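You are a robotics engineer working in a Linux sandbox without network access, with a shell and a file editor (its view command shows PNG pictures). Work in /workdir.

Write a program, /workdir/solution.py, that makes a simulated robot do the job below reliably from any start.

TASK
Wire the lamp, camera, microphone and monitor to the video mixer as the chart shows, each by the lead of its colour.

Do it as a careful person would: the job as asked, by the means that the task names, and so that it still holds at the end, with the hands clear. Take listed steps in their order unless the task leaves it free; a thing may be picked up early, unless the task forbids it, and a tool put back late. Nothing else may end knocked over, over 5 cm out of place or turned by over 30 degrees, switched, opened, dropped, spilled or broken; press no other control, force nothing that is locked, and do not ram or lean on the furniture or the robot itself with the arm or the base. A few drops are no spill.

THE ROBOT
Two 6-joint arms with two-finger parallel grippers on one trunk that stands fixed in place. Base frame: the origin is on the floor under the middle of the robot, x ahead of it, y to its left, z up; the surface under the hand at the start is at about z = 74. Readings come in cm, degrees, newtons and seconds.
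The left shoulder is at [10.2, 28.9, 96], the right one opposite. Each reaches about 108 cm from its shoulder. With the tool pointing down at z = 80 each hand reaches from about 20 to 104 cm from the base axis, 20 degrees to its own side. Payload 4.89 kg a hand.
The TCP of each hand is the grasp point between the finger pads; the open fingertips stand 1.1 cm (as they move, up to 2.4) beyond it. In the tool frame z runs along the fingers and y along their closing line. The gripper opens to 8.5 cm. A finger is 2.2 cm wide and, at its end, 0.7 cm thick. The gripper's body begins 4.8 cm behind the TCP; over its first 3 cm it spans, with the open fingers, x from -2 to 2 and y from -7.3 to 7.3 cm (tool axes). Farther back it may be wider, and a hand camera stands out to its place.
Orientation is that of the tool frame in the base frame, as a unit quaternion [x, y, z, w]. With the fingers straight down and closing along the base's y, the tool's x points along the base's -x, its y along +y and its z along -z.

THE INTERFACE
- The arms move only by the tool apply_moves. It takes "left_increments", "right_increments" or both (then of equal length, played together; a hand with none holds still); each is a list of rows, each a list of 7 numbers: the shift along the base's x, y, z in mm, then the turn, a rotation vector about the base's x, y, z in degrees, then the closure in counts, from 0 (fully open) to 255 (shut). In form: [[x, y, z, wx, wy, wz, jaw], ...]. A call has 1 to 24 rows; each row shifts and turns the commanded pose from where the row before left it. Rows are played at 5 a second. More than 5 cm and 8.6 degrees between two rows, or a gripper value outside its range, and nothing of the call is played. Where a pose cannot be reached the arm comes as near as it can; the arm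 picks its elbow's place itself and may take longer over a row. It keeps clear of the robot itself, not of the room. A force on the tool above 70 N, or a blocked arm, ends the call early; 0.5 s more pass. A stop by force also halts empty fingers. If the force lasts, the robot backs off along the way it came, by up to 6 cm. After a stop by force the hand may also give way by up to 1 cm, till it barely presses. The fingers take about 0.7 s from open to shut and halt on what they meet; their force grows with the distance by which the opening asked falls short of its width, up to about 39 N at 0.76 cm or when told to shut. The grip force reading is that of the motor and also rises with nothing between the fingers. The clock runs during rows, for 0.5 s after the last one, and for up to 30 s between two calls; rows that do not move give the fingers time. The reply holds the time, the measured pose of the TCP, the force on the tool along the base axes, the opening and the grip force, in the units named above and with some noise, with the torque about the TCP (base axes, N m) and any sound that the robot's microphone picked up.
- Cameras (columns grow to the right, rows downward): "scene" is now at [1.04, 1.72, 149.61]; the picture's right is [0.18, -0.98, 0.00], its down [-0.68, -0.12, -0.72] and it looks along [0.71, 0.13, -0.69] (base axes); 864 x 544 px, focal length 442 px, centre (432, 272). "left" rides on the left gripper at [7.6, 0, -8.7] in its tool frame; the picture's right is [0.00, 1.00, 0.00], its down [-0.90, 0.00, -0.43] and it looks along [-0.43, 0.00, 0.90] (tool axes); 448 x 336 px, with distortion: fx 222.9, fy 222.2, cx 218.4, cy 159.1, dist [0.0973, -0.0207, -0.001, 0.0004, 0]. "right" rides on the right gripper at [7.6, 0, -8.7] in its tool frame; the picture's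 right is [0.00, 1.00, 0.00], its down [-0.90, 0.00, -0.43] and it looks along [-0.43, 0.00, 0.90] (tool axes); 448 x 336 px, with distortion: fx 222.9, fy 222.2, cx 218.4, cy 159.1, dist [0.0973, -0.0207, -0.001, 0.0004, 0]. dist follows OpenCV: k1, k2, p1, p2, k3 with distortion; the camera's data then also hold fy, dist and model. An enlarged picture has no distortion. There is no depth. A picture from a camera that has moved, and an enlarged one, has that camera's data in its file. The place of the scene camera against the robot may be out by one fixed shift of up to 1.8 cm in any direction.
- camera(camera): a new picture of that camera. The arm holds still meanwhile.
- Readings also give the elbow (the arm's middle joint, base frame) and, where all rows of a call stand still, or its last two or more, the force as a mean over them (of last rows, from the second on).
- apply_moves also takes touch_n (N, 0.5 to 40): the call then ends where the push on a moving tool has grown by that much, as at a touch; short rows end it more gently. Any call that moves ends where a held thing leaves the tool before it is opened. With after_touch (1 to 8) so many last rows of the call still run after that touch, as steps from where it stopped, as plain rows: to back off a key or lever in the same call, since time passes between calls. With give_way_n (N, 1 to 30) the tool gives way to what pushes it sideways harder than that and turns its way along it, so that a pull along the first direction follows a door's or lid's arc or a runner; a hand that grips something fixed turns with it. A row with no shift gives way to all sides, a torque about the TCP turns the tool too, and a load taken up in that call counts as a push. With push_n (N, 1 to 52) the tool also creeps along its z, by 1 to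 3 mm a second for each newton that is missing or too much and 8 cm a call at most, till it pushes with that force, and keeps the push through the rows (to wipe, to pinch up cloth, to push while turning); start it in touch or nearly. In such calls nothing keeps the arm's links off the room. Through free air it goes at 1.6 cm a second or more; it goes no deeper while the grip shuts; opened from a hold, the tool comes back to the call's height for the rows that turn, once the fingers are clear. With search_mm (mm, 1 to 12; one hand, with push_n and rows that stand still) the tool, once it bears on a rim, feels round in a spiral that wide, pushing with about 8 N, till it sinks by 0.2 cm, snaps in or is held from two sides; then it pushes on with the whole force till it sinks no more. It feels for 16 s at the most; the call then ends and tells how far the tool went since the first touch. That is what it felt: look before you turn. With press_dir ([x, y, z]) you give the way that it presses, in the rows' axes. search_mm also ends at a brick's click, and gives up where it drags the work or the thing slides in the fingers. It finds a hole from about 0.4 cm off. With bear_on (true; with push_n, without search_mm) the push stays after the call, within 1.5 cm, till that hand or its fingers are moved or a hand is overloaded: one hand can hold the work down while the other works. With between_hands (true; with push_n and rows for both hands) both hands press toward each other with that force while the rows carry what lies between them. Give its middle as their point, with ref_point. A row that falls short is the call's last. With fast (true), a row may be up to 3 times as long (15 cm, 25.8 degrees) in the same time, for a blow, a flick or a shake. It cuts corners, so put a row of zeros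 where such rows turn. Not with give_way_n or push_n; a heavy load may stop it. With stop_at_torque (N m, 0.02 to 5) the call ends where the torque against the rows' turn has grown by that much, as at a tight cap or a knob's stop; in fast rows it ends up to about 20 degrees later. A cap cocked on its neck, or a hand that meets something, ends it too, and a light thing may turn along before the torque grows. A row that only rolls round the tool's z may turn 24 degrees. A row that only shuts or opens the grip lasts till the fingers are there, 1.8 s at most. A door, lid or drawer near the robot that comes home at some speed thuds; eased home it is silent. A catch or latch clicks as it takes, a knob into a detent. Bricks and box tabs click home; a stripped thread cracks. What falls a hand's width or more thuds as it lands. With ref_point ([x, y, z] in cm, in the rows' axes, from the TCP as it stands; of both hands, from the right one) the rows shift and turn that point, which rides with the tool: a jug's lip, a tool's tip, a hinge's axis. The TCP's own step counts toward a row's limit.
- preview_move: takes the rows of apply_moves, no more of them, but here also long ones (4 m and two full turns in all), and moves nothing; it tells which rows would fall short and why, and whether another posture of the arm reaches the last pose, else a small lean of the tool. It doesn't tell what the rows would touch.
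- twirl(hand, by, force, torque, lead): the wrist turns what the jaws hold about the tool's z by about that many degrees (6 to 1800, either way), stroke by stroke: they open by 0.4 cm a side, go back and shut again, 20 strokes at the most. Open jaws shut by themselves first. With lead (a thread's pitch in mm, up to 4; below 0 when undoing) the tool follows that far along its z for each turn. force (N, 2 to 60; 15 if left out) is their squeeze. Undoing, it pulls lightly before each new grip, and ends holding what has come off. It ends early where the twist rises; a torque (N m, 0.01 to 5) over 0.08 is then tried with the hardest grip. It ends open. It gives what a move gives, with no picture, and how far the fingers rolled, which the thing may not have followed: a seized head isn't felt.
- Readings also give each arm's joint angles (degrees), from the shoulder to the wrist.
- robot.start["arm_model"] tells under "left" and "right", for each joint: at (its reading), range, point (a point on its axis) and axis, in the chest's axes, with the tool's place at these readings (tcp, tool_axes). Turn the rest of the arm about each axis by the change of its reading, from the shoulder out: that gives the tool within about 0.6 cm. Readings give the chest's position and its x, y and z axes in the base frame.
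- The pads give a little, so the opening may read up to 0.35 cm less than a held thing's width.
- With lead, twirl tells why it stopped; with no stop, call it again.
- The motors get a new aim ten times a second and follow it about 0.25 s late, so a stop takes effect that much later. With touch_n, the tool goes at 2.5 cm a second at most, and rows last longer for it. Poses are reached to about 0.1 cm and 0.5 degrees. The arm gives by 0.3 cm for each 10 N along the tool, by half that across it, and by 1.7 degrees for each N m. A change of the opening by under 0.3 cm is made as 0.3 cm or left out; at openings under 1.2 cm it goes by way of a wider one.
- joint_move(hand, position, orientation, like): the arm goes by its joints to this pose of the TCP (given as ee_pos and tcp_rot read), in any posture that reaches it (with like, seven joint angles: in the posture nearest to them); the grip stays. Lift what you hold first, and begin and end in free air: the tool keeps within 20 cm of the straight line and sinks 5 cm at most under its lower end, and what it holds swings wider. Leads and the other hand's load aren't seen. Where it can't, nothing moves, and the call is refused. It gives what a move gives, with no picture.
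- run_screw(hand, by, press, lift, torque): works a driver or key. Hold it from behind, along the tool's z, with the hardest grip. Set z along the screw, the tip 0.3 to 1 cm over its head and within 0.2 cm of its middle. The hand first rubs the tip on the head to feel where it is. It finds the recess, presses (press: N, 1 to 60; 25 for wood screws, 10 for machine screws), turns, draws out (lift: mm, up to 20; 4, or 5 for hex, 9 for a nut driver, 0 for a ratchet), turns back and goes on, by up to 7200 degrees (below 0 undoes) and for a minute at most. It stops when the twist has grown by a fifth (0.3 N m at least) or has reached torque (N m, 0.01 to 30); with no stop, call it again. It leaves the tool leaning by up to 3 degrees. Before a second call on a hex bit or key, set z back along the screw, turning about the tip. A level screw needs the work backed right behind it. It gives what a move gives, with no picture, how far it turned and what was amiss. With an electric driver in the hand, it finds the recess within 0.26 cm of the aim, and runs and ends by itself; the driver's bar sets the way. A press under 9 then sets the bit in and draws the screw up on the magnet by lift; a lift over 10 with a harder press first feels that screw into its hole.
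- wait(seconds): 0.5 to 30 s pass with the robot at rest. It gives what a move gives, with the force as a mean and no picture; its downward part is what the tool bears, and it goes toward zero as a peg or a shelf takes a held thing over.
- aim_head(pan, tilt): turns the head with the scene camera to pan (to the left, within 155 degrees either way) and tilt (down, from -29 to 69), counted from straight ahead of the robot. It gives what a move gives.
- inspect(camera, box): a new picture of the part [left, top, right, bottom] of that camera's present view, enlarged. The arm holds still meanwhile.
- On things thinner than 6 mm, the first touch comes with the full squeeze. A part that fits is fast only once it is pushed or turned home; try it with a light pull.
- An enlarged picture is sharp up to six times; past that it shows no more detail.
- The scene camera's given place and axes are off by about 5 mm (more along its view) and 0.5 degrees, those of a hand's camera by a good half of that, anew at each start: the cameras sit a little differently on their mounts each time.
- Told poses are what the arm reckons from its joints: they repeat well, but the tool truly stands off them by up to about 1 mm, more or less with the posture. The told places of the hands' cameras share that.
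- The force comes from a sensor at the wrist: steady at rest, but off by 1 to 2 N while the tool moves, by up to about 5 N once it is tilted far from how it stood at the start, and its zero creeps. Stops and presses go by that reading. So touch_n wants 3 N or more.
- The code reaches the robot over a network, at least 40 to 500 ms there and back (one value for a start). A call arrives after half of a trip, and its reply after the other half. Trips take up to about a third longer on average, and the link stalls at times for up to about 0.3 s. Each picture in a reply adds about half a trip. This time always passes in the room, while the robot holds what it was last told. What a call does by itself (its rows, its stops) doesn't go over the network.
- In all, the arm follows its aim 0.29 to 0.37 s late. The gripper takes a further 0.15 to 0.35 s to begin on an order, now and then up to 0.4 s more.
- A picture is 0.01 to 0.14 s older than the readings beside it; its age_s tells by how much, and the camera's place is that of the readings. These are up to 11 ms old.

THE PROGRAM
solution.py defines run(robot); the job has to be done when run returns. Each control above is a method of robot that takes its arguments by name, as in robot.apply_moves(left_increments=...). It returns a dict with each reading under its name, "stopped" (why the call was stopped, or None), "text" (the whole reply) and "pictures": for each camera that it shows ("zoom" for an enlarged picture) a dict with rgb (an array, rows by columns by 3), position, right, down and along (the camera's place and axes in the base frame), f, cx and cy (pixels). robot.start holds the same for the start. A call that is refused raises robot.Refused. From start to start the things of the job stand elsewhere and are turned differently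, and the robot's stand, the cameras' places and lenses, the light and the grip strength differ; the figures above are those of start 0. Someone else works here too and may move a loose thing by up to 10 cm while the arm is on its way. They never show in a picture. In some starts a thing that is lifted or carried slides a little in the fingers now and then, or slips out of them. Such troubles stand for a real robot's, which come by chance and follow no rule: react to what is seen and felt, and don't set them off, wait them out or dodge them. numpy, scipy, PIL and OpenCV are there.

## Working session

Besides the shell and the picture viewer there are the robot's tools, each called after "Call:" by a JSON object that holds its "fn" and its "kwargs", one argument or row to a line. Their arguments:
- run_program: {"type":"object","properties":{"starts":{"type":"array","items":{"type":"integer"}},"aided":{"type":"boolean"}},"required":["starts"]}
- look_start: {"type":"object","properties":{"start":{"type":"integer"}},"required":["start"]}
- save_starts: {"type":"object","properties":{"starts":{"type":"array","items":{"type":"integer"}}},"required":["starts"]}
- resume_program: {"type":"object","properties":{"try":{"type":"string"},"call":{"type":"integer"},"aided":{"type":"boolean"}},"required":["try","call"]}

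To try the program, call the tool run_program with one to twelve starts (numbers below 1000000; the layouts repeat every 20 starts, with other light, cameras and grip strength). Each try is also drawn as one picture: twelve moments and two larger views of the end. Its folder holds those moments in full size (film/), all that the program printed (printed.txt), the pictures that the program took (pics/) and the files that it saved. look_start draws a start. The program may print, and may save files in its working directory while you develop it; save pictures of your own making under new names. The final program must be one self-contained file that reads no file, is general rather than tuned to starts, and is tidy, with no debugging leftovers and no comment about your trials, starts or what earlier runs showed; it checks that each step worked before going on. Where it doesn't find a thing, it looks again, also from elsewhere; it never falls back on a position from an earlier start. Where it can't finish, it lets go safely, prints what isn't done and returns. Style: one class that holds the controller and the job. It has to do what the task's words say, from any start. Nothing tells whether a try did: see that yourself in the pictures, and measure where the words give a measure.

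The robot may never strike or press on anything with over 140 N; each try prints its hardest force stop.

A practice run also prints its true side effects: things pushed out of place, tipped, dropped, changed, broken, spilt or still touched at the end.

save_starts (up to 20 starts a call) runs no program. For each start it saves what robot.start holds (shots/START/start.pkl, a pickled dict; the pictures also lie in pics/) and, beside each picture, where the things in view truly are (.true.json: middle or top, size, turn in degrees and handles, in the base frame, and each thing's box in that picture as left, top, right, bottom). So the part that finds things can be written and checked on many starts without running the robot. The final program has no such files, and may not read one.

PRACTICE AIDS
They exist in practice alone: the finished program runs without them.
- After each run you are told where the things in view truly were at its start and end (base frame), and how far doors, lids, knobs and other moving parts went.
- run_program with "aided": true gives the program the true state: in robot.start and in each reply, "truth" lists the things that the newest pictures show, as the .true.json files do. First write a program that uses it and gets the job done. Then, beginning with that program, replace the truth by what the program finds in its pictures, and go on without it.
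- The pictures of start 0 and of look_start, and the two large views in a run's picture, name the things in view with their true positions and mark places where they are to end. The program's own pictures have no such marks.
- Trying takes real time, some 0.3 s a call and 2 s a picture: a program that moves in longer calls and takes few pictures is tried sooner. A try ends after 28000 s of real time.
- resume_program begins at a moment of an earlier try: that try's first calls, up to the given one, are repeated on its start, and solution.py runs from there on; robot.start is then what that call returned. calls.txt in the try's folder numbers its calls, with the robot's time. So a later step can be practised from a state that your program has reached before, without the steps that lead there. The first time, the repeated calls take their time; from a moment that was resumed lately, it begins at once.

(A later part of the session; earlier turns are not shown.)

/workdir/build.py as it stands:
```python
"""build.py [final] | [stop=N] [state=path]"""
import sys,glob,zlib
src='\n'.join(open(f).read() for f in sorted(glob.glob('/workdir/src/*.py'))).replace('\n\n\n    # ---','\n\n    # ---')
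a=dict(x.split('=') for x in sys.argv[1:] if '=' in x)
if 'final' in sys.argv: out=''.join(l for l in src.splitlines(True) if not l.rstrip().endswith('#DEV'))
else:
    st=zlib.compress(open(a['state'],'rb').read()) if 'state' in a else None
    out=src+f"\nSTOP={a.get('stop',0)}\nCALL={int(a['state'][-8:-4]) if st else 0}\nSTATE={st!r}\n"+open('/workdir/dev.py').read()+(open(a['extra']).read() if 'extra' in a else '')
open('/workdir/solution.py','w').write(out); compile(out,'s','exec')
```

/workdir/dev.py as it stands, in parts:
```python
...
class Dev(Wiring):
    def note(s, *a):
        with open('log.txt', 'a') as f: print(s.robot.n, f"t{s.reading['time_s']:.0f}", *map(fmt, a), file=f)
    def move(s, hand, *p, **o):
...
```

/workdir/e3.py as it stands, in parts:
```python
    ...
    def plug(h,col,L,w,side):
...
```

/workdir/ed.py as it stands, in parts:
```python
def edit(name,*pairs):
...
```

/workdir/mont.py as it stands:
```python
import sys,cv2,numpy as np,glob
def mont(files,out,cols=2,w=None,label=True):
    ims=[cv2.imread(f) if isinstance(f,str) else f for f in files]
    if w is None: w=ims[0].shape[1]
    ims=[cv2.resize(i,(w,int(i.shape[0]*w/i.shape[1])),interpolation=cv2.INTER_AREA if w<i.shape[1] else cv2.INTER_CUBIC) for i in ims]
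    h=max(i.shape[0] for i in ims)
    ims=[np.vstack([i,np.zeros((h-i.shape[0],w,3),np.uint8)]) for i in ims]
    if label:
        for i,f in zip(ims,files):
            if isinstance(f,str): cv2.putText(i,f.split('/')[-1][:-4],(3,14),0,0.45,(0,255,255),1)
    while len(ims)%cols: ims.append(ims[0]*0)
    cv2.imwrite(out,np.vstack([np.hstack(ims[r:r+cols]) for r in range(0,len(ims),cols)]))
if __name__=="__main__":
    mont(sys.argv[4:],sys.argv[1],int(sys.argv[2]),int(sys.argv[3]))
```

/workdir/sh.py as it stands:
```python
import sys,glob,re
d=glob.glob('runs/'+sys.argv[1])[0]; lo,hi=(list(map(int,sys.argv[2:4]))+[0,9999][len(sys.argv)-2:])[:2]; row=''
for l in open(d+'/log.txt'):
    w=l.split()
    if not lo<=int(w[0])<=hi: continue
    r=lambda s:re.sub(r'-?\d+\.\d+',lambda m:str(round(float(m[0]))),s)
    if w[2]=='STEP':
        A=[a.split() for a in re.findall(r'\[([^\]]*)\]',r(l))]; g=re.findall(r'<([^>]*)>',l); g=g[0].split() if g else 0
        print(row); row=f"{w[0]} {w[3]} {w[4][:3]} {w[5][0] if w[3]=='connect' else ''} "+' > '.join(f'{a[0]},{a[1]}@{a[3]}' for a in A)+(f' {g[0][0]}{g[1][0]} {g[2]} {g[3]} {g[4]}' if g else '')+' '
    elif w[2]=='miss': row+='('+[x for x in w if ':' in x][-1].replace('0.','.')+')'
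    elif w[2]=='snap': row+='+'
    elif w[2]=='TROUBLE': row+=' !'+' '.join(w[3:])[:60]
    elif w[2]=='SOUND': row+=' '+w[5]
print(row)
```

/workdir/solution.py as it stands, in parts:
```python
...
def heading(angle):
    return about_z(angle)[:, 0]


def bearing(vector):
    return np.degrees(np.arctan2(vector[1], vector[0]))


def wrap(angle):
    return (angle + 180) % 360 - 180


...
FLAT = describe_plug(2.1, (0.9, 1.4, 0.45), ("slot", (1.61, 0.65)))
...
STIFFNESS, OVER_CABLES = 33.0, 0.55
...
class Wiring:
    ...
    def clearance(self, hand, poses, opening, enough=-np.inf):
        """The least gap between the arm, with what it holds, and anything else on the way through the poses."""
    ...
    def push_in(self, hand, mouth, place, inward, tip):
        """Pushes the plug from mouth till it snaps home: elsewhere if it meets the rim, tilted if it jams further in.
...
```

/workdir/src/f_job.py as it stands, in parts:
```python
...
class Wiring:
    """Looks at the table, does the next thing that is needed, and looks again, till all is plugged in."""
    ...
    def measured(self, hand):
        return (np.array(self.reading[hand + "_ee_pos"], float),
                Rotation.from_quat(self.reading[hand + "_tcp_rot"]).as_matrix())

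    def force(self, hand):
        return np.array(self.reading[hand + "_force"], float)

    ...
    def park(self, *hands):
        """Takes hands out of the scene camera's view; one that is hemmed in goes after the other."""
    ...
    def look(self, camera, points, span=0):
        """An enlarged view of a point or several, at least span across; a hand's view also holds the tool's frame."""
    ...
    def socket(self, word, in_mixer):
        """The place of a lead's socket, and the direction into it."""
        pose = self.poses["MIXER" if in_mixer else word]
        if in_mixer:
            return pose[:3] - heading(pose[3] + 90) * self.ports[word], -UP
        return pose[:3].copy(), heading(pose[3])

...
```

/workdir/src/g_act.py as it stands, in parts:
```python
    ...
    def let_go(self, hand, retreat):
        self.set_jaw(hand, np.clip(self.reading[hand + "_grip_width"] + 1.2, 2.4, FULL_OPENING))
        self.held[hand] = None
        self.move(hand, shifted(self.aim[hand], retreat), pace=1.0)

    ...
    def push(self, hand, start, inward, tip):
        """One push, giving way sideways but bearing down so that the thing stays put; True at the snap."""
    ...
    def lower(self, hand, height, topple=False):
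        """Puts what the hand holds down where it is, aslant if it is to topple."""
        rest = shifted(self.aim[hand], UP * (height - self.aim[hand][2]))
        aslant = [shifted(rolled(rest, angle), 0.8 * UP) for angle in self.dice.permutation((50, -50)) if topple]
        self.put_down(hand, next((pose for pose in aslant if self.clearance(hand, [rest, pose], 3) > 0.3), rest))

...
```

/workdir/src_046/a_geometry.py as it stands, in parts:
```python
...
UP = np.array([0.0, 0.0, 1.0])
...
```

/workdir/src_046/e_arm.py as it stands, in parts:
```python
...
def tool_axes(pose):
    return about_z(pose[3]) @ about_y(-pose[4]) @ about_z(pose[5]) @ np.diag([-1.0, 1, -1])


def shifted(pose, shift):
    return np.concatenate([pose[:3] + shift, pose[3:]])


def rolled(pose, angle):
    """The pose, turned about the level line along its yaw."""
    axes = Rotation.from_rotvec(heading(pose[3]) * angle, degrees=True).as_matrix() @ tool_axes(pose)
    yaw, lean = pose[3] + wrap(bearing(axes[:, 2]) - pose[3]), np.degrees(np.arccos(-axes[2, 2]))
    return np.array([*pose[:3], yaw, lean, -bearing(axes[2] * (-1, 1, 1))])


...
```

```bash
cd /workdir && cat dev.py; cat > x_push.py <<'EOF'

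def work(self):
    self.reading = self.robot.start; hand = 'right'; p, a = self.commanded[hand] = self.measured(hand); self.opening[hand] = 0
    place, inward = self.socket('MONITOR', False)
    self.aim[hand] = np.array([*p, self.poses['MONITOR'][3], 20.3, 0])
    def truth():
        r = self.robot.camera(camera='right')
        for t in r.get('truth', []):
            s = str(t)
            if 'green' in s or 'monitor' in s.lower(): print(s[:600])
        print('tool', self.measured(hand)[0], self.aim[hand], 'socket', place, self.poses['MONITOR'])
    truth()
    mouth = shifted(self.aim[hand], 0.4 * inward)
    self.look(hand, place, 7)
    self.look('scene', place, 10)
    for dy, roll in ((0, 0), (5, 0), (-5, 0), (10, 0), (-10, 0), (0, 6), (0, -6), (0, 12), (0, -12)):
        turned = mouth + (0, 0, 0, dy, 0, 0)
        if roll: turned = rolled(turned, roll)
        turned[:3] = place + tool_axes(turned) @ tool_axes(mouth).T @ (mouth[:3] - place)
        self.move(hand, shifted(turned, -0.4 * inward), pace=0.8, rest=2)
        self.note('try', dy, roll)
        ok = self.push(hand, turned, inward, 0.9)
        if not dy and not roll:
            truth(); self.look(hand, place, 7); self.look('scene', place, 10)
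        if ok:
            self.note('result', ok); break
        self.move(hand, shifted(turned, -0.4 * inward), pace=0.8, rest=1)
    self.let_go(hand, 5 * UP)
Wiring.work = work
EOF
python build.py state=runs/046_start447/state_0282.pkl extra=x_push.py
```

```text
import pickle, traceback, time, os
np.set_printoptions(precision=2, suppress=True, linewidth=250)
class Proxy:
    def __init__(s, r, n): s.r, s.n, s.start, s.Refused, s.pics = r, n, r.start, r.Refused, 0
    def __getattr__(s, k):
        def f(**a):
            s.n += 1
            if k in ('inspect', 'camera'): s.pics += 1
            return getattr(s.r, k)(**a)
        return f
def fmt(a):
    if isinstance(a, (float, np.floating)): return f'{a:.2f}'
    if isinstance(a, Record): return '<' + ' '.join(fmt(v) for v in vars(a).values()) + '>'
    if isinstance(a, Grip): return '<' + ' '.join(map(fmt, a)) + '>'
    if isinstance(a, (list, tuple)): return '(' + ', '.join(map(fmt, a)) + ')'
    if isinstance(a, np.ndarray): return '[' + ' '.join(f'{v:.2f}'.rstrip('0').rstrip('.') for v in a.ravel()) + ']'
    return str(a)
class Dev(Wiring):
    def note(s, *a):
        with open('log.txt', 'a') as f: print(s.robot.n, f"t{s.reading['time_s']:.0f}", *map(fmt, a), file=f)
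    def move(s, hand, *p, **o):
        k = len(s.sounds)
        try: return super().move(hand, *p, **o)
        finally:
            m, a = s.measured(hand); c, ca = s.aim[hand][:3], tool_axes(s.aim[hand])
            extra = [l for l in s.reading['text'].splitlines() if not l.startswith(('left', 'right', 'time', 'chest', 'head'))]
            with open('moves.txt', 'a') as f: print(s.robot.n, hand[0], fmt(s.aim[hand].round(1)), 'dev', fmt(m - c), fmt(Rotation.from_matrix(a @ ca.T).as_rotvec(degrees=True).round(1)), 'F', fmt(s.force(hand).round()), *extra, file=f)
            for x in s.sounds[k:]:
                if 'snap' not in x: s.note('SOUND', hand, x, s.aim[hand])
    def dump(w, views):
        im = np.max([w.from_above(v, v.rgb) for v in views], axis=0); im[w.room == 0] *= .7
        im = np.ascontiguousarray(np.clip(im, 0, 255).astype(np.uint8)[..., ::-1])
        for l in w.leads.values():
            for p in l.plugs: cv2.arrowedLine(im, tuple(w.cells(p).astype(int)), tuple(w.cells(p[:3] + heading(p[3]) * 5).astype(int)), (0, 0, 0), 2, tipLength=.3)
            for q in (l.vanishing if l.pinned_by else ()): cv2.circle(im, tuple(w.cells(q).astype(int)), 12, (255, 0, 255), 2)
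        c, r = w.cells(w.poses['MIXER']).astype(int)
        im = im[max(0, r - 120):r + 330, max(0, c - 430):c + 400].copy()
        cv2.putText(im, str(w.robot.n), (5, 30), 0, 1, (255, 255, 255), 2); cv2.imwrite(f'sv_{w.robot.n:04d}.jpg', im)
    def checkpoint(s):
        d = {k: v for k, v in vars(s).items() if k not in ('robot', 'things', 'leads', 'room', 'get_bearings')}
        d['reading'] = {k: v for k, v in s.reading.items() if k != 'pictures'}
        d['cameras'] = {k: Record(**{**vars(v), 'rgb': None, 'white': np.zeros(v.white.shape, bool)}) for k, v in s.cameras.items()}
        d['home'] = {k: Record(**{a: tuple(b) if a == 'grip' else b for a, b in vars(v).items()}) for k, v in s.home.items()}
        pickle.dump(d, open(f'state_{s.robot.n:04d}.pkl', 'wb'))
        return STOP and s.robot.n > STOP
def run(robot):
    if STATE:
        w = Dev.__new__(Dev); vars(w).update(pickle.loads(__import__('zlib').decompress(STATE))); w.robot = Proxy(robot, CALL)
        w.things = {t.word: t for t in (CHART, MIXER, *DEVICES)}; w.oriented = True; w.leads = {}; w.room = None; vars(w).setdefault('attempts', []); vars(w).setdefault('glare', Counter()); w.home = w.home if isinstance(w.home, dict) else {k: Record(gap=0, presses=9) for k in w.home}
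        for r in w.home.values():
            if hasattr(r, 'grip'): r.grip = Grip(*r.grip)
    else: w = Dev(Proxy(robot, 0))
    try: w.run()
    except Exception: print(traceback.format_exc()[-900:])
```

Call:
{"fn": "resume_program", "kwargs": {
  "try": "046_start447",
  "call": 306,
  "aided": true
}}

```text
start 447: the program ran to its end; ended at 644 s after 50 calls; force stops 0; side effects: none; picture: runs/057_start447/film.png
truly, at the start (base frame, cm): red lead middle [72.8, 25.1, 74.4]; red plug middle [67.6, 36.1, 74.6], turned -119.0 degrees; red plug middle [60.3, 24.2, 74.6], turned -120.0 degrees; blue lead middle [74.4, 22.4, 74.3]; blue plug middle [64.6, 30.3, 74.6], turned -96.0 degrees; blue plug middle [63.8, 16.3, 74.6], turned -95.0 degrees; yellow lead middle [78.5, -7.9, 74.3]; yellow plug middle [68.3, -15.2, 74.6], turned -89.0 degrees; yellow plug middle [67.9, -1.2, 74.6], turned -89.0 degrees; green lead middle [64.9, -31.4, 74.3]; green plug middle [54.9, -38.7, 74.6], turned -88.0 degrees; green plug middle [54.5, -24.7, 74.6], turned -88.0 degrees; field monitor middle [81.5, -29.0, 83.0], turned -90.0 degrees; desk microphone middle [81.5, -17.1, 84.0], turned -90.0 degrees; video mixer middle [82.5, 0.5, 76.5], turned -90.0 degrees
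truly, at the end (base frame, cm): red lead middle [68.9, 19.4, 74.9]; red plug middle [76.5, 30.8, 77.0], turned 106.0 degrees; red plug middle [59.4, 24.4, 74.6], turned -159.0 degrees; blue lead middle [63.4, 24.9, 74.3]; blue plug middle [58.0, 41.7, 74.6], turned -151.0 degrees; blue plug middle [62.5, 12.8, 74.6], turned 61.0 degrees; yellow lead middle [67.1, -4.7, 74.8]; yellow plug middle [74.7, -17.0, 77.0], turned 90.0 degrees; yellow plug middle [53.0, -1.0, 74.6], turned -63.0 degrees; green lead middle [64.0, -27.5, 74.3]; green plug middle [58.5, -35.9, 74.6], turned -42.0 degrees; green plug middle [71.4, -30.0, 74.6], turned 82.0 degrees
truly, parts that move: brown carton right bottom flap turns from 90 (shut) to 0 (open) degrees: -0 at the start, -0 to -0 on the way, -0 at the end
{'name': 'green lead', 'centre': [63.4, -28.6, 74.8], 'corners': [[59.7, -24.4, 74.4], [58.3, -35.2, 74.6], [70.5, -28.9, 76.8], [63.1, -23.2, 74.2]], 'top_z': 76.9}
{'name': 'green plug', 'centre': [56.7, -36.8, 74.6], 'size': [2.1, 1.2, 4.9], 'yaw': -44.0, 'tilt': 90, 'foot_top_z': [74.0, 75.2]}
{'name': 'green plug', 'centre': [72.7, -28.9, 77.1], 'size': [2.1, 1.2, 4.9], 'yaw': 89.0, 'tilt': 96, 'foot_top_z': [76.2, 78.0]}
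{'name': 'field monitor', 'centre': [81.2, -29.0, 83.0], 'size': [15.0, 11.0, 18.0], 'yaw': -90.0, 'tilt': 0, 'foot_top_z': [74.0, 92.0]}
tool [ 71.84 -28.9   79.39] [ 71.84 -28.9   79.39  -0.17  20.3    0.  ] socket [ 75.97 -29.03  76.99] [ 75.97 -29.03  76.99  -0.17]
{'name': 'green lead', 'centre': [63.9, -28.5, 74.8], 'corners': [[60.1, -24.6, 74.4], [58.8, -34.9, 74.6], [71.2, -28.9, 76.7], [63.3, -23.0, 74.2]], 'top_z': 76.7}
{'name': 'green plug', 'centre': [57.2, -36.6, 74.6], 'size': [2.1, 1.2, 4.9], 'yaw': -44.0, 'tilt': 90, 'foot_top_z': [74.0, 75.2]}
{'name': 'green plug', 'centre': [73.4, -28.9, 76.8], 'size': [2.1, 1.2, 4.9], 'yaw': 89.0, 'tilt': 94, 'foot_top_z': [76.0, 77.6]}
{'name': 'field monitor', 'centre': [81.2, -29.0, 83.0], 'size': [15.0, 11.0, 18.0], 'yaw': -90.0, 'tilt': 0, 'foot_top_z': [74.0, 92.0]}
tool [ 72.62 -28.93  79.17] [ 72.96 -28.9   79.26  -0.17  20.3    0.  ] socket [ 75.97 -29.03  76.99] [ 75.97 -29.03  76.99  -0.17]
Not plugged in: LAMP lead at the mixer, CAMERA lead at the device, CAMERA lead at the mixer, MIC lead at the mixer, MONITOR lead at the device, MONITOR lead at the mixer
```

```bash
cd /workdir && cat runs/057*/log.txt | cut -c1-200; ls runs/057*/pics | head -30
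```

```text
286 t574 try 0 0
288 t577 miss 0.33:6 0.38:12 [-12.2 -2 -0.7] [0 0.01 -0.13]
293 t581 try 5 0
294 t582 miss 0.08:13 [-12.8 -0.8 2.2] [0 0 0]
296 t586 try -5 0
298 t588 miss 0.27:5 0.32:11 [-11.2 -1.4 2.5] [-0 -0.04 -0.13]
300 t591 try 10 0
308 t600 miss 0.32:5 0.50:9 0.52:14 0.61:19 0.72:22 0.93:21 1.22:22 1.44:21 [-21.1 0.2 5.2] [-0 -0.01 -0.64]
310 t604 try -10 0
311 t606 miss 0.19:8 [-8.3 1.1 2.9] [0 0 0]
313 t609 try 0 6
315 t612 miss 0.33:5 0.34:11 [-11.5 -0.6 3.4] [-0 -0.02 -0.12]
317 t615 try 0 -6
319 t618 miss 0.33:4 0.34:10 [-10 -1.7 2.5] [-0 -0.02 -0.09]
321 t622 try 0 12
323 t624 miss 0.33:5 0.34:13 [-13.2 -1 4.1] [-0 -0.02 -0.12]
325 t628 try 0 -12
327 t631 miss 0.34:3 0.35:10 [-10.4 0.5 3] [-0 -0 -0.1]
350_right.json
350_right.png
351_zoom.json
351_zoom.png
352_zoom.json
352_zoom.png
356_right.json
356_right.png
357_zoom.json
357_zoom.png
358_zoom.json
358_zoom.png
```

```bash
cd /workdir && ls runs/046_start447 | grep -v -e sv_ -e state_; python mont.py my/a.png 2 700 runs/057*/pics/351_zoom.png runs/057*/pics/352_zoom.png runs/057*/pics/357_zoom.png runs/057*/pics/358_zoom.png; cat src/c_solids.py | sed -n 1,50p
```

```text
calls.txt
film
film.png
log.txt
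moves.txt
pics
printed.txt
solution.py
# ---------------------------------------------------------------- outlines of plugs and fingers

COLOURS = ("red", "blue", "yellow", "green")
BODY_LENGTH, BODY_THICKNESS, SLEEVE_LENGTH = 3.0, 1.2, 1.0


def ramp(values, low, high):
    return np.clip((values - low) / (high - low), 0, 1)


def colour_map(rgb, colour, *more):
    """From 0 to 1, how much each pixel has a lead's colour, or one of several."""
    if more:
        return np.maximum(colour_map(rgb, colour), colour_map(rgb, *more))
    r, g, b = np.moveaxis(rgb, -1, 0)
    if colour == "yellow":
        main = np.minimum(r, g)
        return np.maximum(ramp((main - b - np.abs(r - g)) / (main + 30), 0.15, 0.34),
                          ramp((main - b - np.maximum(g - r, 0)) / (main + 15), 0.44, 0.6))
    main, *rest = {"red": (r, g, b), "green": (g, r, b), "blue": (b, r, g)}[colour]
    low = {"red": 0.28, "green": 0.05, "blue": 0.12}[colour]
    glare = ramp(main, 215, 245)
    return ramp((main - np.maximum(*rest)) / (main + 30), low, low + 0.24 - 0.13 * glare)


def wood_map(rgb):
    """Which pixels show the table's top, washed out or not."""
    r, g, b = np.moveaxis(rgb, -1, 0)
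    warmth = (r - b) / (r + 30) + 0.15 * ramp(g, 200, 230)
    return np.float32((warmth > 0.2) & (warmth < 0.55) & (g > 0.6 * r) & (r > 0.5 * np.percentile(r, 80)))


def rounded_box(size, radius):
    around = np.array([heading(a) * np.cos(e) + UP * np.sin(e)
                       for a in (0, 30, 60, 90) for e in np.radians((0, 30, 60))] + [UP])
    corner = np.asarray(size) / 2 - radius + radius * around
    return np.vstack([corner * signs for signs in product((-1, 1), repeat=3)])


def plug_solids(width, tip_size):
    """A plug's body, sleeve and metal tip about the body's middle, with the tip toward x."""
    sleeve = [(-BODY_LENGTH / 2 - back, *heading(a)[:2] * radius)
              for back, radius in ((0, 0.4), (SLEEVE_LENGTH, 0.26)) for a in range(0, 360, 30)]
    return (rounded_box((BODY_LENGTH, width, BODY_THICKNESS), 0.2 if width > 2 else 0.3), np.array(sleeve),
            rounded_box(tip_size, 0.05) + ((BODY_LENGTH + tip_size[0]) / 2, 0, 0))


def pad_solids(opening):
    """The two pads of the open gripper in the tool frame."""
    shape = [(side * (0.6 + 0.5 * np.cos(a)), 0.65 + 0.5 * np.sin(a))
```

View /workdir/my/a.png

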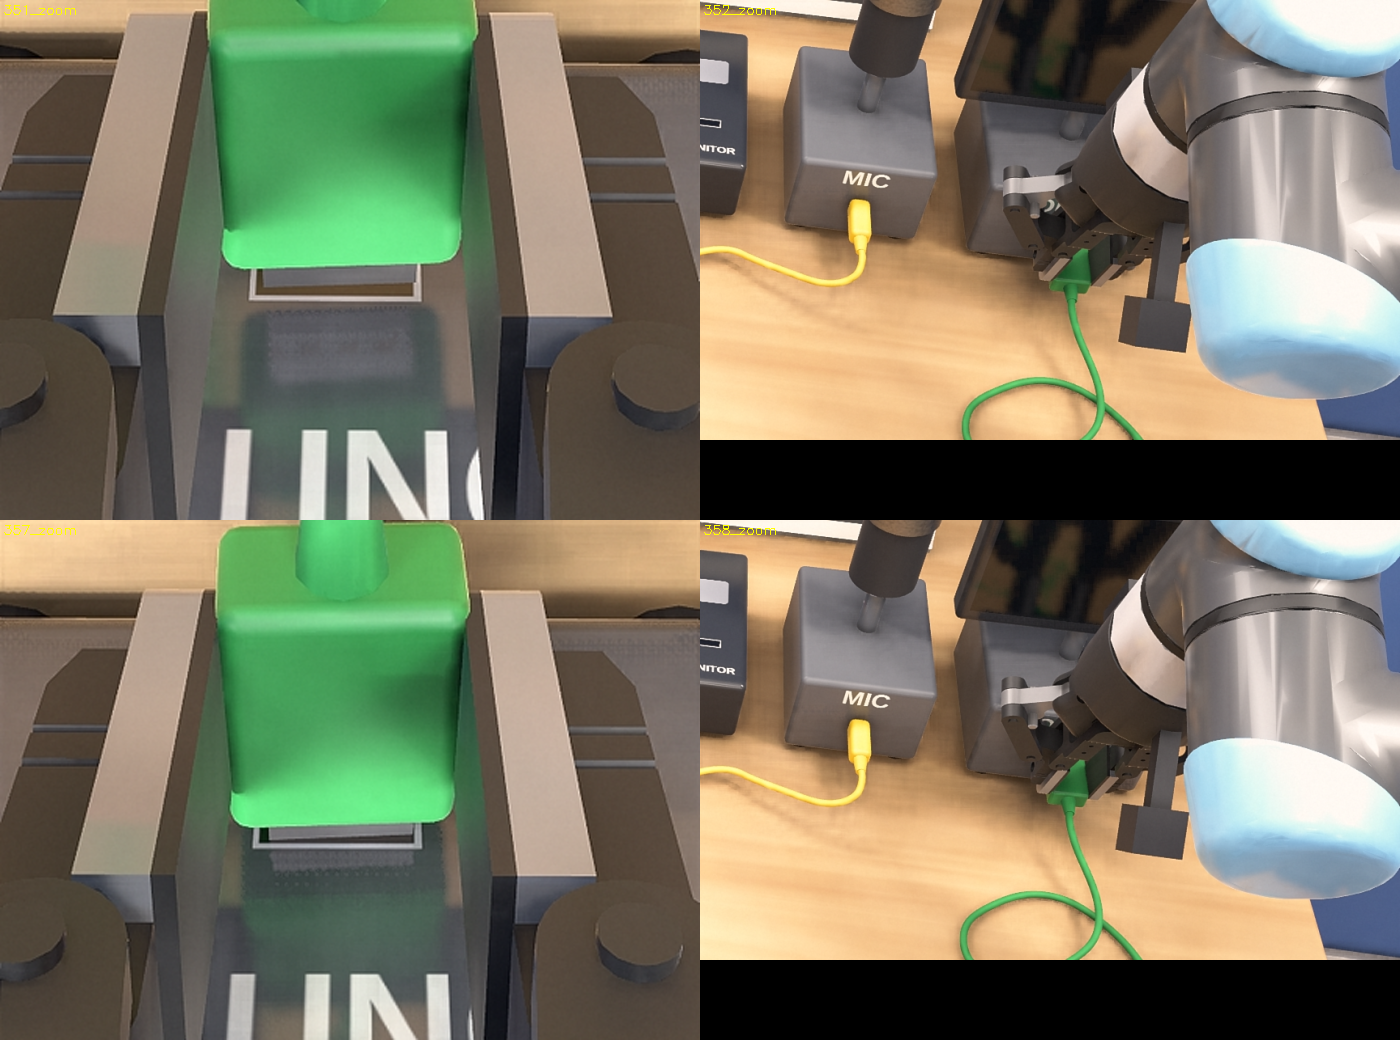

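```bash
cd /workdir && python sh.py 046_start448 | grep '('; cat > x_push.py <<'EOF'

def work(self):
    self.reading = self.robot.start; hand = 'right'; p, a = self.commanded[hand] = self.measured(hand); self.opening[hand] = 0
    place, inward = self.socket('MONITOR', False)
    self.aim[hand] = np.array([*p, self.poses['MONITOR'][3], 20.3, 0])
    mouth = shifted(self.aim[hand], 0.4 * inward)
    self.move(hand, shifted(mouth, -0.4 * inward), pace=0.8, rest=2)
    free = self.force(hand)
    self.move(hand, shifted(mouth, 0.65 * inward - 0.1 * UP), pace=0.3, pressing=True)
    base = self.aim[hand]
    for roll in (0, 1.5, 3, 4.5, 6, 3, 0, -1.5, -3, -4.5, -6, 0):
        turned = rolled(base, roll)
        turned[:3] = place + tool_axes(turned) @ tool_axes(base).T @ (base[:3] - place)
        self.move(hand, turned, pace=0.3, pressing=True)
        self.note('roll', roll, (self.measured(hand)[0] - mouth[:3]) @ inward, self.force(hand) - free, self.reading[hand + '_torque'])
        if roll in (3, -3): self.look(hand, place, 7)
    self.let_go(hand, 5 * UP)
Wiring.work = work
EOF
python build.py state=runs/046_start447/state_0282.pkl extra=x_push.py
```

```text
100 connect MON F 64,-26@200 rF 20 0.15 0 (.26:17)(.01:12)(.25:14)(.02:15)(.06:15)(.01:16)(.26:12)(.02:16)(-.01:15) !the plug did not go in thud
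```

Call:
{"fn": "resume_program", "kwargs": {
  "try": "046_start447",
  "call": 306
}}

```text
start 447: the program ran to its end; ended at 600 s after 21 calls; force stops 0; side effects: none; picture: runs/058_start447/film.png
truly, at the start (base frame, cm): red lead middle [72.8, 25.1, 74.4]; red plug middle [67.6, 36.1, 74.6], turned -119.0 degrees; red plug middle [60.3, 24.2, 74.6], turned -120.0 degrees; blue lead middle [74.4, 22.4, 74.3]; blue plug middle [64.6, 30.3, 74.6], turned -96.0 degrees; blue plug middle [63.8, 16.3, 74.6], turned -95.0 degrees; yellow lead middle [78.5, -7.9, 74.3]; yellow plug middle [68.3, -15.2, 74.6], turned -89.0 degrees; yellow plug middle [67.9, -1.2, 74.6], turned -89.0 degrees; green lead middle [64.9, -31.4, 74.3]; green plug middle [54.9, -38.7, 74.6], turned -88.0 degrees; green plug middle [54.5, -24.7, 74.6], turned -88.0 degrees; field monitor middle [81.5, -29.0, 83.0], turned -90.0 degrees; desk microphone middle [81.5, -17.1, 84.0], turned -90.0 degrees; video mixer middle [82.5, 0.5, 76.5], turned -90.0 degrees
truly, at the end (base frame, cm): red lead middle [68.9, 19.4, 74.9]; red plug middle [76.5, 30.8, 77.0], turned 106.0 degrees; red plug middle [59.4, 24.4, 74.6], turned -159.0 degrees; blue lead middle [63.4, 24.9, 74.3]; blue plug middle [58.0, 41.7, 74.6], turned -151.0 degrees; blue plug middle [62.5, 12.8, 74.6], turned 61.0 degrees; yellow lead middle [67.1, -4.7, 74.8]; yellow plug middle [74.7, -17.0, 77.0], turned 90.0 degrees; yellow plug middle [53.0, -1.0, 74.6], turned -63.0 degrees; green lead middle [64.2, -28.3, 74.7]; green plug middle [57.7, -36.4, 74.6], turned -44.0 degrees; green plug middle [73.6, -29.0, 76.8], turned 90.0 degrees
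truly, parts that move: brown carton right bottom flap turns from 90 (shut) to 0 (open) degrees: -0 at the start, -0 to -0 on the way, -0 at the end
Not plugged in: LAMP lead at the mixer, CAMERA lead at the device, CAMERA lead at the mixer, MIC lead at the mixer, MONITOR lead at the device, MONITOR lead at the mixer
```

```bash
cd /workdir && cat runs/058*/log.txt | cut -c1-200
```

```text
285 t576 roll 0 0.38 [-9.4 -0.2 -1.3] (-0.04, 0.26, -0.03)
286 t577 roll 1.50 0.39 [-9.5 -0.3 -1.1] (-0.05, 0.33, 0.00)
287 t578 roll 3 0.47 [-7.2 -0.1 -1.4] (-0.11, 0.18, -0.03)
289 t580 roll 4.50 0.48 [-5.5 0.5 -1.7] (-0.26, 0.32, -0.07)
290 t581 roll 6 0.47 [-5.7 0.1 -1.6] (-0.46, 0.21, -0.08)
291 t582 roll 3 0.50 [-6.1 -0.8 -1.4] (-0.10, 0.23, -0.08)
293 t583 roll 0 0.50 [-6.6 -0.4 -1.2] (0.10, 0.24, -0.08)
294 t584 roll -1.50 0.53 [-5.5 -1.6 -1.1] (0.19, 0.26, -0.11)
295 t585 roll -3 0.52 [-5.9 -1.5 -1.8] (0.21, 0.20, -0.09)
297 t587 roll -4.50 0.50 [-4.8 -3.4 -1.4] (0.31, 0.20, -0.17)
298 t588 roll -6 0.50 [-1.6 -3.9 -2] (0.34, 0.18, -0.16)
299 t589 roll 0 0.52 [-3.5 0.1 -1.6] (-0.32, 0.16, -0.01)
```

```bash
cd /workdir && cat ed.py && python - <<'EOF'
from ed import edit
edit('e_arm',
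('''def rolled(pose, angle):''','''def jaw_counts''','''def rolled(pose, angle):
    """The pose, turned about the level line along its yaw."""
    axes = Rotation.from_rotvec(heading(pose[3]) * angle, degrees=True).as_matrix() @ tool_axes(pose)
    side = np.copysign(1, pose[4])
    yaw, lean = pose[3] + wrap(bearing(side * axes[:, 2]) - pose[3]), side * np.degrees(np.arccos(-axes[2, 2]))
    return np.array([*pose[:3], yaw, lean, -bearing(side * axes[2] * (-1, 1, 1))])


def pivoted(pose, point, turned):
    """The pose, swung about a point till it has the angles of turned."""
    return np.append(point + tool_axes(turned) @ tool_axes(pose).T @ (pose[:3] - point), turned[3:])


def twisted(pose, socket, inward, angle):
    """The pose, turned about the line that leads into a socket."""
    return pivoted(pose, socket, rolled(pose, angle) if angle and not inward[2] else pose + (0, 0, 0, angle, 0, 0))


'''))
edit('g_act',
('''    def push_in(self''','''    def unloaded_force''','''    def push_in(self, hand, mouth, place, inward, kind):
        """Pushes the plug from mouth till it snaps home: elsewhere if it meets the rim, tilted if it jams."""
        across = tool_axes(mouth)[:, 1]
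        for a, b in ((0, 0), (0, -2), (0, 2), (1.6, 0), (-1.6, 0), (0, 4), (0, -4), (0, 6), (0, -6)):
            for tilt in np.copysign(1, b) * np.array((0, 5, -5, 10)):
                start = shifted(pivoted(mouth, place, mouth + (0, 0, 0, 0, tilt, 0)),
                                0.1 * (a * across + b * np.cross(inward, across)))
                if tilt and self.clearance(hand, [start], 2) < -0.5:
                    continue
                self.move(hand, shifted(start, -0.4 * inward), pace=0.8, rest=2)
                self.note('try', a, b, tilt)  #DEV
                if self.push(hand, start, place, inward, kind):
                    return True
                sunk = (self.measured(hand)[0] - start[:3]) @ inward
                self.move(hand, shifted(self.aim[hand], -(sunk + 0.6) * inward), pace=0.8, rest=1)
                if sunk > kind.tip + 0.2:
                    return False
                if sunk < 0.45:
                    break
        return False

    def push(self, hand, start, place, inward, kind):
        """One push, giving way sideways but bearing down so that the thing stays put; True at the snap."""
        free, depths, aside, twist, self.sounds = self.force(hand), [-0.4], np.zeros(3), 0, []
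        trace = []  #DEV
        for depth in np.arange(0.5, kind.tip + 2.0, 0.22):
            pose = shifted(twisted(start, place, inward, twist), depth * inward + aside)
            self.move(hand, pose, pace=0.3, pressing=True)
            felt = self.force(hand) - free
            push, sunk = -felt @ inward, (self.measured(hand)[0] - start[:3]) @ inward
            depths.append(sunk)
            trace.append(f'{sunk:.2f}:{push:.0f}')  #DEV
            if any("snap" in sound for sound in self.sounds):
                self.note('snap', *trace, felt, aside)  #DEV
                if inward[2] and np.diff(depths)[-2:].max() < 0.22:
                    return False
                self.move(hand, shifted(pose, -inward * max(0, push - 2) / STIFFNESS), pressing=True)
                return True
            on_rim = sunk < 0.2 or (sunk < 0.45 and sunk - depths[-2] < 0.07)
            sliding = sunk > kind.tip + (0.35 if push > 13 else 1.0)
            if on_rim and push > 8:
                if kind is not FLAT or sunk < 0.2 or twist or not (twist := self.wiggle(hand, place, inward)):
                    break
            elif push > 26 or sliding:
                break
            elif not on_rim:
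                sideways = felt - np.clip(push, 3, 9) * UP
                aside += np.clip((sideways - inward * (sideways @ inward)) / (60, 60, 36), -0.13, 0.13)
        self.note('miss', *trace, felt, aside)  #DEV
        return False

    def wiggle(self, hand, place, inward):
        """Twists a flat plug that sticks in its socket's mouth; the angle at which it sinks in, or 0."""
        pose, stuck = self.aim[hand], self.measured(hand)[0]
        for angle in (1.5, 3, 4.5, -1.5, -3, -4.5, -6, 6, 0):
            self.move(hand, twisted(pose, place, inward, angle), pace=0.3, pressing=True)
            if (self.measured(hand)[0] - stuck) @ inward > 0.05:
                self.note('wiggle', angle, (self.measured(hand)[0] - stuck) @ inward)  #DEV
                return angle
        self.note('wiggle none')  #DEV
        return 0

'''),
('place + offset, inward, self.things[word].plug.tip)','place + offset, inward, self.things[word].plug)'))
EOF
grep -n "tilted(" src/*.py
cat > x_push.py <<'EOF'

def work(self):
    self.reading = self.robot.start; hand = 'right'; p, a = self.commanded[hand] = self.measured(hand); self.opening[hand] = 0
    place, inward = self.socket('MONITOR', False)
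    self.aim[hand] = np.array([*p, self.poses['MONITOR'][3], 20.3, 0])
    self.note('result', self.push_in(hand, shifted(self.aim[hand], 0.4 * inward), place, inward, FLAT))
    self.let_go(hand, 5 * UP)
Wiring.work = work
EOF
python build.py state=runs/046_start447/state_0282.pkl extra=x_push.py; python - <<'EOF'
import solution as s, numpy as np
for lean in (20,4,-1,-20,-0.0):
  for a in (3,-50):
    p=np.array([0,0,0,30,lean,0.]); q=s.rolled(p,a)
    R=s.Rotation.from_rotvec(s.heading(30)*a,degrees=True).as_matrix()
    print(lean,a,q[3:],np.abs(s.tool_axes(q)-R@s.tool_axes(p)).max()<1e-9)
EOF
```

```text
def edit(name,*pairs):
    p='/workdir/src/'+name+'.py'; s=open(p).read()
    for pr in pairs:
        if len(pr)==2:
            assert s.count(pr[0])>=1,(name,pr[0]); s=s.replace(*pr)
        else:
            i=s.index(pr[0]); j=s.index(pr[1],i) if pr[1] else len(s); s=s[:i]+pr[2]+s[j:]
    open(p,'w').write(s)
20 3 [38.18 20.21 -8.71] True
20 -50 [-34.59  52.84  73.99] True
4 3 [ 66.81   5.   -36.92] True
4 -50 [-54.78  50.12  86.65] True
-1 3 [-41.56  -3.16  71.58] True
-1 -50 [118.69 -50.01 -89.16] True
-20 3 [ 21.82 -20.21   8.71] True
-20 -50 [ 94.59 -52.84 -73.99] True
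-0.0 3 [-60.  -3.  90.] True
-0.0 -50 [120. -50. -90.] True
```

Call:
{"fn": "resume_program", "kwargs": {
  "try": "046_start447",
  "call": 306
}}

```text
start 447: the program ran to its end; ended at 595 s after 14 calls; force stops 0; side effects: none; picture: runs/059_start447/film.png
truly, at the start (base frame, cm): red lead middle [72.8, 25.1, 74.4]; red plug middle [67.6, 36.1, 74.6], turned -119.0 degrees; red plug middle [60.3, 24.2, 74.6], turned -120.0 degrees; blue lead middle [74.4, 22.4, 74.3]; blue plug middle [64.6, 30.3, 74.6], turned -96.0 degrees; blue plug middle [63.8, 16.3, 74.6], turned -95.0 degrees; yellow lead middle [78.5, -7.9, 74.3]; yellow plug middle [68.3, -15.2, 74.6], turned -89.0 degrees; yellow plug middle [67.9, -1.2, 74.6], turned -89.0 degrees; green lead middle [64.9, -31.4, 74.3]; green plug middle [54.9, -38.7, 74.6], turned -88.0 degrees; green plug middle [54.5, -24.7, 74.6], turned -88.0 degrees; field monitor middle [81.5, -29.0, 83.0], turned -90.0 degrees; desk microphone middle [81.5, -17.1, 84.0], turned -90.0 degrees; video mixer middle [82.5, 0.5, 76.5], turned -90.0 degrees
truly, at the end (base frame, cm): red lead middle [68.9, 19.4, 74.9]; red plug middle [76.5, 30.8, 77.0], turned 106.0 degrees; red plug middle [59.4, 24.4, 74.6], turned -159.0 degrees; blue lead middle [63.4, 24.9, 74.3]; blue plug middle [58.0, 41.7, 74.6], turned -151.0 degrees; blue plug middle [62.5, 12.8, 74.6], turned 61.0 degrees; yellow lead middle [67.1, -4.7, 74.8]; yellow plug middle [74.7, -17.0, 77.0], turned 90.0 degrees; yellow plug middle [53.0, -1.0, 74.6], turned -63.0 degrees; green lead middle [64.6, -28.3, 74.8]; green plug middle [58.1, -36.1, 74.6], turned -44.0 degrees; green plug middle [74.2, -28.9, 76.8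], turned 90.0 degrees
truly, parts that move: brown carton right bottom flap turns from 90 (shut) to 0 (open) degrees: -0 at the start, -0 to -0 on the way, -0 at the end
Not plugged in: LAMP lead at the mixer, CAMERA lead at the device, CAMERA lead at the mixer, MIC lead at the mixer, MONITOR lead at the device, MONITOR lead at the mixer
```

```bash
cd /workdir && cat runs/059*/log.txt | cut -c1-200; python build.py state=runs/046_start448/state_0096.pkl extra=x_push.py
```

```text
283 t573 try 0 0 0.00
288 t579 wiggle 3 0.19
291 t583 snap 0.30:4 0.38:11 0.38:16 0.62:19 0.76:19 1.12:15 [-15.3 -0.3 6.2] [-0 -0.01 -0.52]
292 t584 result True
```

Call:
{"fn": "resume_program", "kwargs": {
  "try": "046_start448",
  "call": 120
}}

```text
start 448: the program ran to its end; ended at 242 s after 9 calls; force stops 0; side effects: none; picture: runs/060_start448/film.png
truly, at the start (base frame, cm): red lead middle [71.4, 40.7, 74.3]; red plug middle [64.4, 50.9, 74.6], turned -111.0 degrees; red plug middle [59.4, 37.8, 74.6], turned -111.0 degrees; blue lead middle [71.6, 5.5, 74.3]; blue plug middle [62.8, 14.1, 74.6], turned -100.0 degrees; blue plug middle [60.3, 0.3, 74.6], turned -100.0 degrees; yellow lead middle [75.9, 1.9, 74.4]; yellow plug middle [68.1, -8.0, 74.6], turned -72.0 degrees; yellow plug middle [63.7, 5.2, 74.6], turned -73.0 degrees; green lead middle [71.4, -16.2, 74.3]; green plug middle [64.1, -26.2, 74.6], turned -70.0 degrees; green plug middle [59.4, -13.0, 74.6], turned -70.0 degrees; field monitor middle [85.3, -19.9, 83.0], turned -88.0 degrees; desk microphone middle [81.5, -7.0, 84.0], turned -90.0 degrees; video camera middle [82.0, 28.5, 82.0], turned -87.0 degrees; video mixer middle [84.6, 10.1, 76.4], turned -89.0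 degrees
truly, at the end (base frame, cm): red lead middle [71.4, 40.7, 74.3]; red plug middle [64.4, 50.9, 74.6], turned -111.0 degrees; red plug middle [59.4, 37.8, 74.6], turned -111.0 degrees; blue lead middle [71.6, 5.5, 74.3]; blue plug middle [62.8, 14.1, 74.6], turned -100.0 degrees; blue plug middle [60.3, 0.3, 74.6], turned -100.0 degrees; yellow lead middle [62.3, 7.8, 74.4]; yellow plug middle [56.2, 13.2, 74.7], turned -150.0 degrees; yellow plug middle [54.9, 5.3, 74.6], turned -47.0 degrees; green lead middle [73.0, -13.9, 74.9]; green plug middle [78.3, -20.1, 77.0], turned 93.0 degrees; green plug middle [59.3, -13.0, 74.6], turned -65.0 degrees
Not plugged in: LAMP lead at the device, LAMP lead at the mixer, CAMERA lead at the device, CAMERA lead at the mixer, MIC lead at the device, MIC lead at the mixer, MONITOR lead at the device, MONITOR lead at the mixer
```

```bash
cd /workdir && cat runs/060*/log.txt | cut -c1-200
```

```text
97 t229 try 0 0 0.00
101 t233 snap 0.35:7 0.51:10 0.58:13 1.01:7 [-7.4 -0.7 7.3] [0 -0.08 -0.22]
102 t234 result True
```

```bash
cd /workdir && cat >> x_push.py <<'EOF'
def work2(self):
    work(self)
    self.move('right', shifted(self.aim['right'], (-6, 0, 2)))
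    r = self.robot.camera(camera='right')
    for t in r.get('truth', []):
        s = str(t)
        if 'green p' in s or 'monitor' in s.lower(): print(s[:600])
    self.look('right', self.socket('MONITOR', False)[0], 9)
    self.park(); self.look('scene', self.socket('MONITOR', False)[0], 9)
Wiring.work = work2
EOF
python build.py state=runs/046_start447/state_0282.pkl extra=x_push.py
```

```text
(no output)
```

Call:
{"fn": "resume_program", "kwargs": {
  "try": "046_start447",
  "call": 306,
  "aided": true
}}

```text
start 447: the program ran to its end; ended at 597 s after 18 calls; force stops 0; side effects: none; picture: runs/061_start447/film.png
truly, at the start (base frame, cm): red lead middle [72.8, 25.1, 74.4]; red plug middle [67.6, 36.1, 74.6], turned -119.0 degrees; red plug middle [60.3, 24.2, 74.6], turned -120.0 degrees; blue lead middle [74.4, 22.4, 74.3]; blue plug middle [64.6, 30.3, 74.6], turned -96.0 degrees; blue plug middle [63.8, 16.3, 74.6], turned -95.0 degrees; yellow lead middle [78.5, -7.9, 74.3]; yellow plug middle [68.3, -15.2, 74.6], turned -89.0 degrees; yellow plug middle [67.9, -1.2, 74.6], turned -89.0 degrees; green lead middle [64.9, -31.4, 74.3]; green plug middle [54.9, -38.7, 74.6], turned -88.0 degrees; green plug middle [54.5, -24.7, 74.6], turned -88.0 degrees; field monitor middle [81.5, -29.0, 83.0], turned -90.0 degrees; desk microphone middle [81.5, -17.1, 84.0], turned -90.0 degrees; video mixer middle [82.5, 0.5, 76.5], turned -90.0 degrees
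truly, at the end (base frame, cm): red lead middle [68.9, 19.4, 74.9]; red plug middle [76.5, 30.8, 77.0], turned 106.0 degrees; red plug middle [59.4, 24.4, 74.6], turned -159.0 degrees; blue lead middle [63.4, 24.9, 74.3]; blue plug middle [58.0, 41.7, 74.6], turned -151.0 degrees; blue plug middle [62.5, 12.8, 74.6], turned 61.0 degrees; yellow lead middle [67.1, -4.7, 74.8]; yellow plug middle [74.7, -17.0, 77.0], turned 90.0 degrees; yellow plug middle [53.0, -1.0, 74.6], turned -63.0 degrees; green lead middle [64.6, -28.3, 74.8]; green plug middle [58.1, -36.1, 74.6], turned -44.0 degrees; green plug middle [74.2, -28.9, 76.8], turned 90.0 degrees
truly, parts that move: brown carton right bottom flap turns from 90 (shut) to 0 (open) degrees: -0 at the start, -0 to -0 on the way, -0 at the end
{'name': 'green plug', 'centre': [58.1, -36.1, 74.6], 'size': [2.1, 1.2, 4.9], 'yaw': -44.0, 'tilt': 90, 'foot_top_z': [74.0, 75.2]}
{'name': 'green plug', 'centre': [74.2, -28.9, 76.8], 'size': [2.1, 1.2, 4.9], 'yaw': 90.0, 'tilt': 95, 'foot_top_z': [76.0, 77.6]}
{'name': 'field monitor', 'centre': [81.3, -29.0, 83.0], 'size': [15.0, 11.0, 18.0], 'yaw': -90.0, 'tilt': 0, 'foot_top_z': [74.0, 92.0]}
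Not plugged in: LAMP lead at the mixer, CAMERA lead at the device, CAMERA lead at the mixer, MIC lead at the mixer, MONITOR lead at the device, MONITOR lead at the mixer
```

```bash
cd /workdir && cat runs/061*/log.txt | cut -c1-200; python mont.py my/a.png 2 700 runs/061*/pics/*zoom.png
```

```text
283 t573 try 0 0 0.00
288 t579 wiggle 3 0.19
291 t583 snap 0.30:4 0.38:11 0.38:16 0.62:19 0.76:19 1.12:15 [-15.3 -0.3 6.2] [-0 -0.01 -0.52]
292 t584 result True
```

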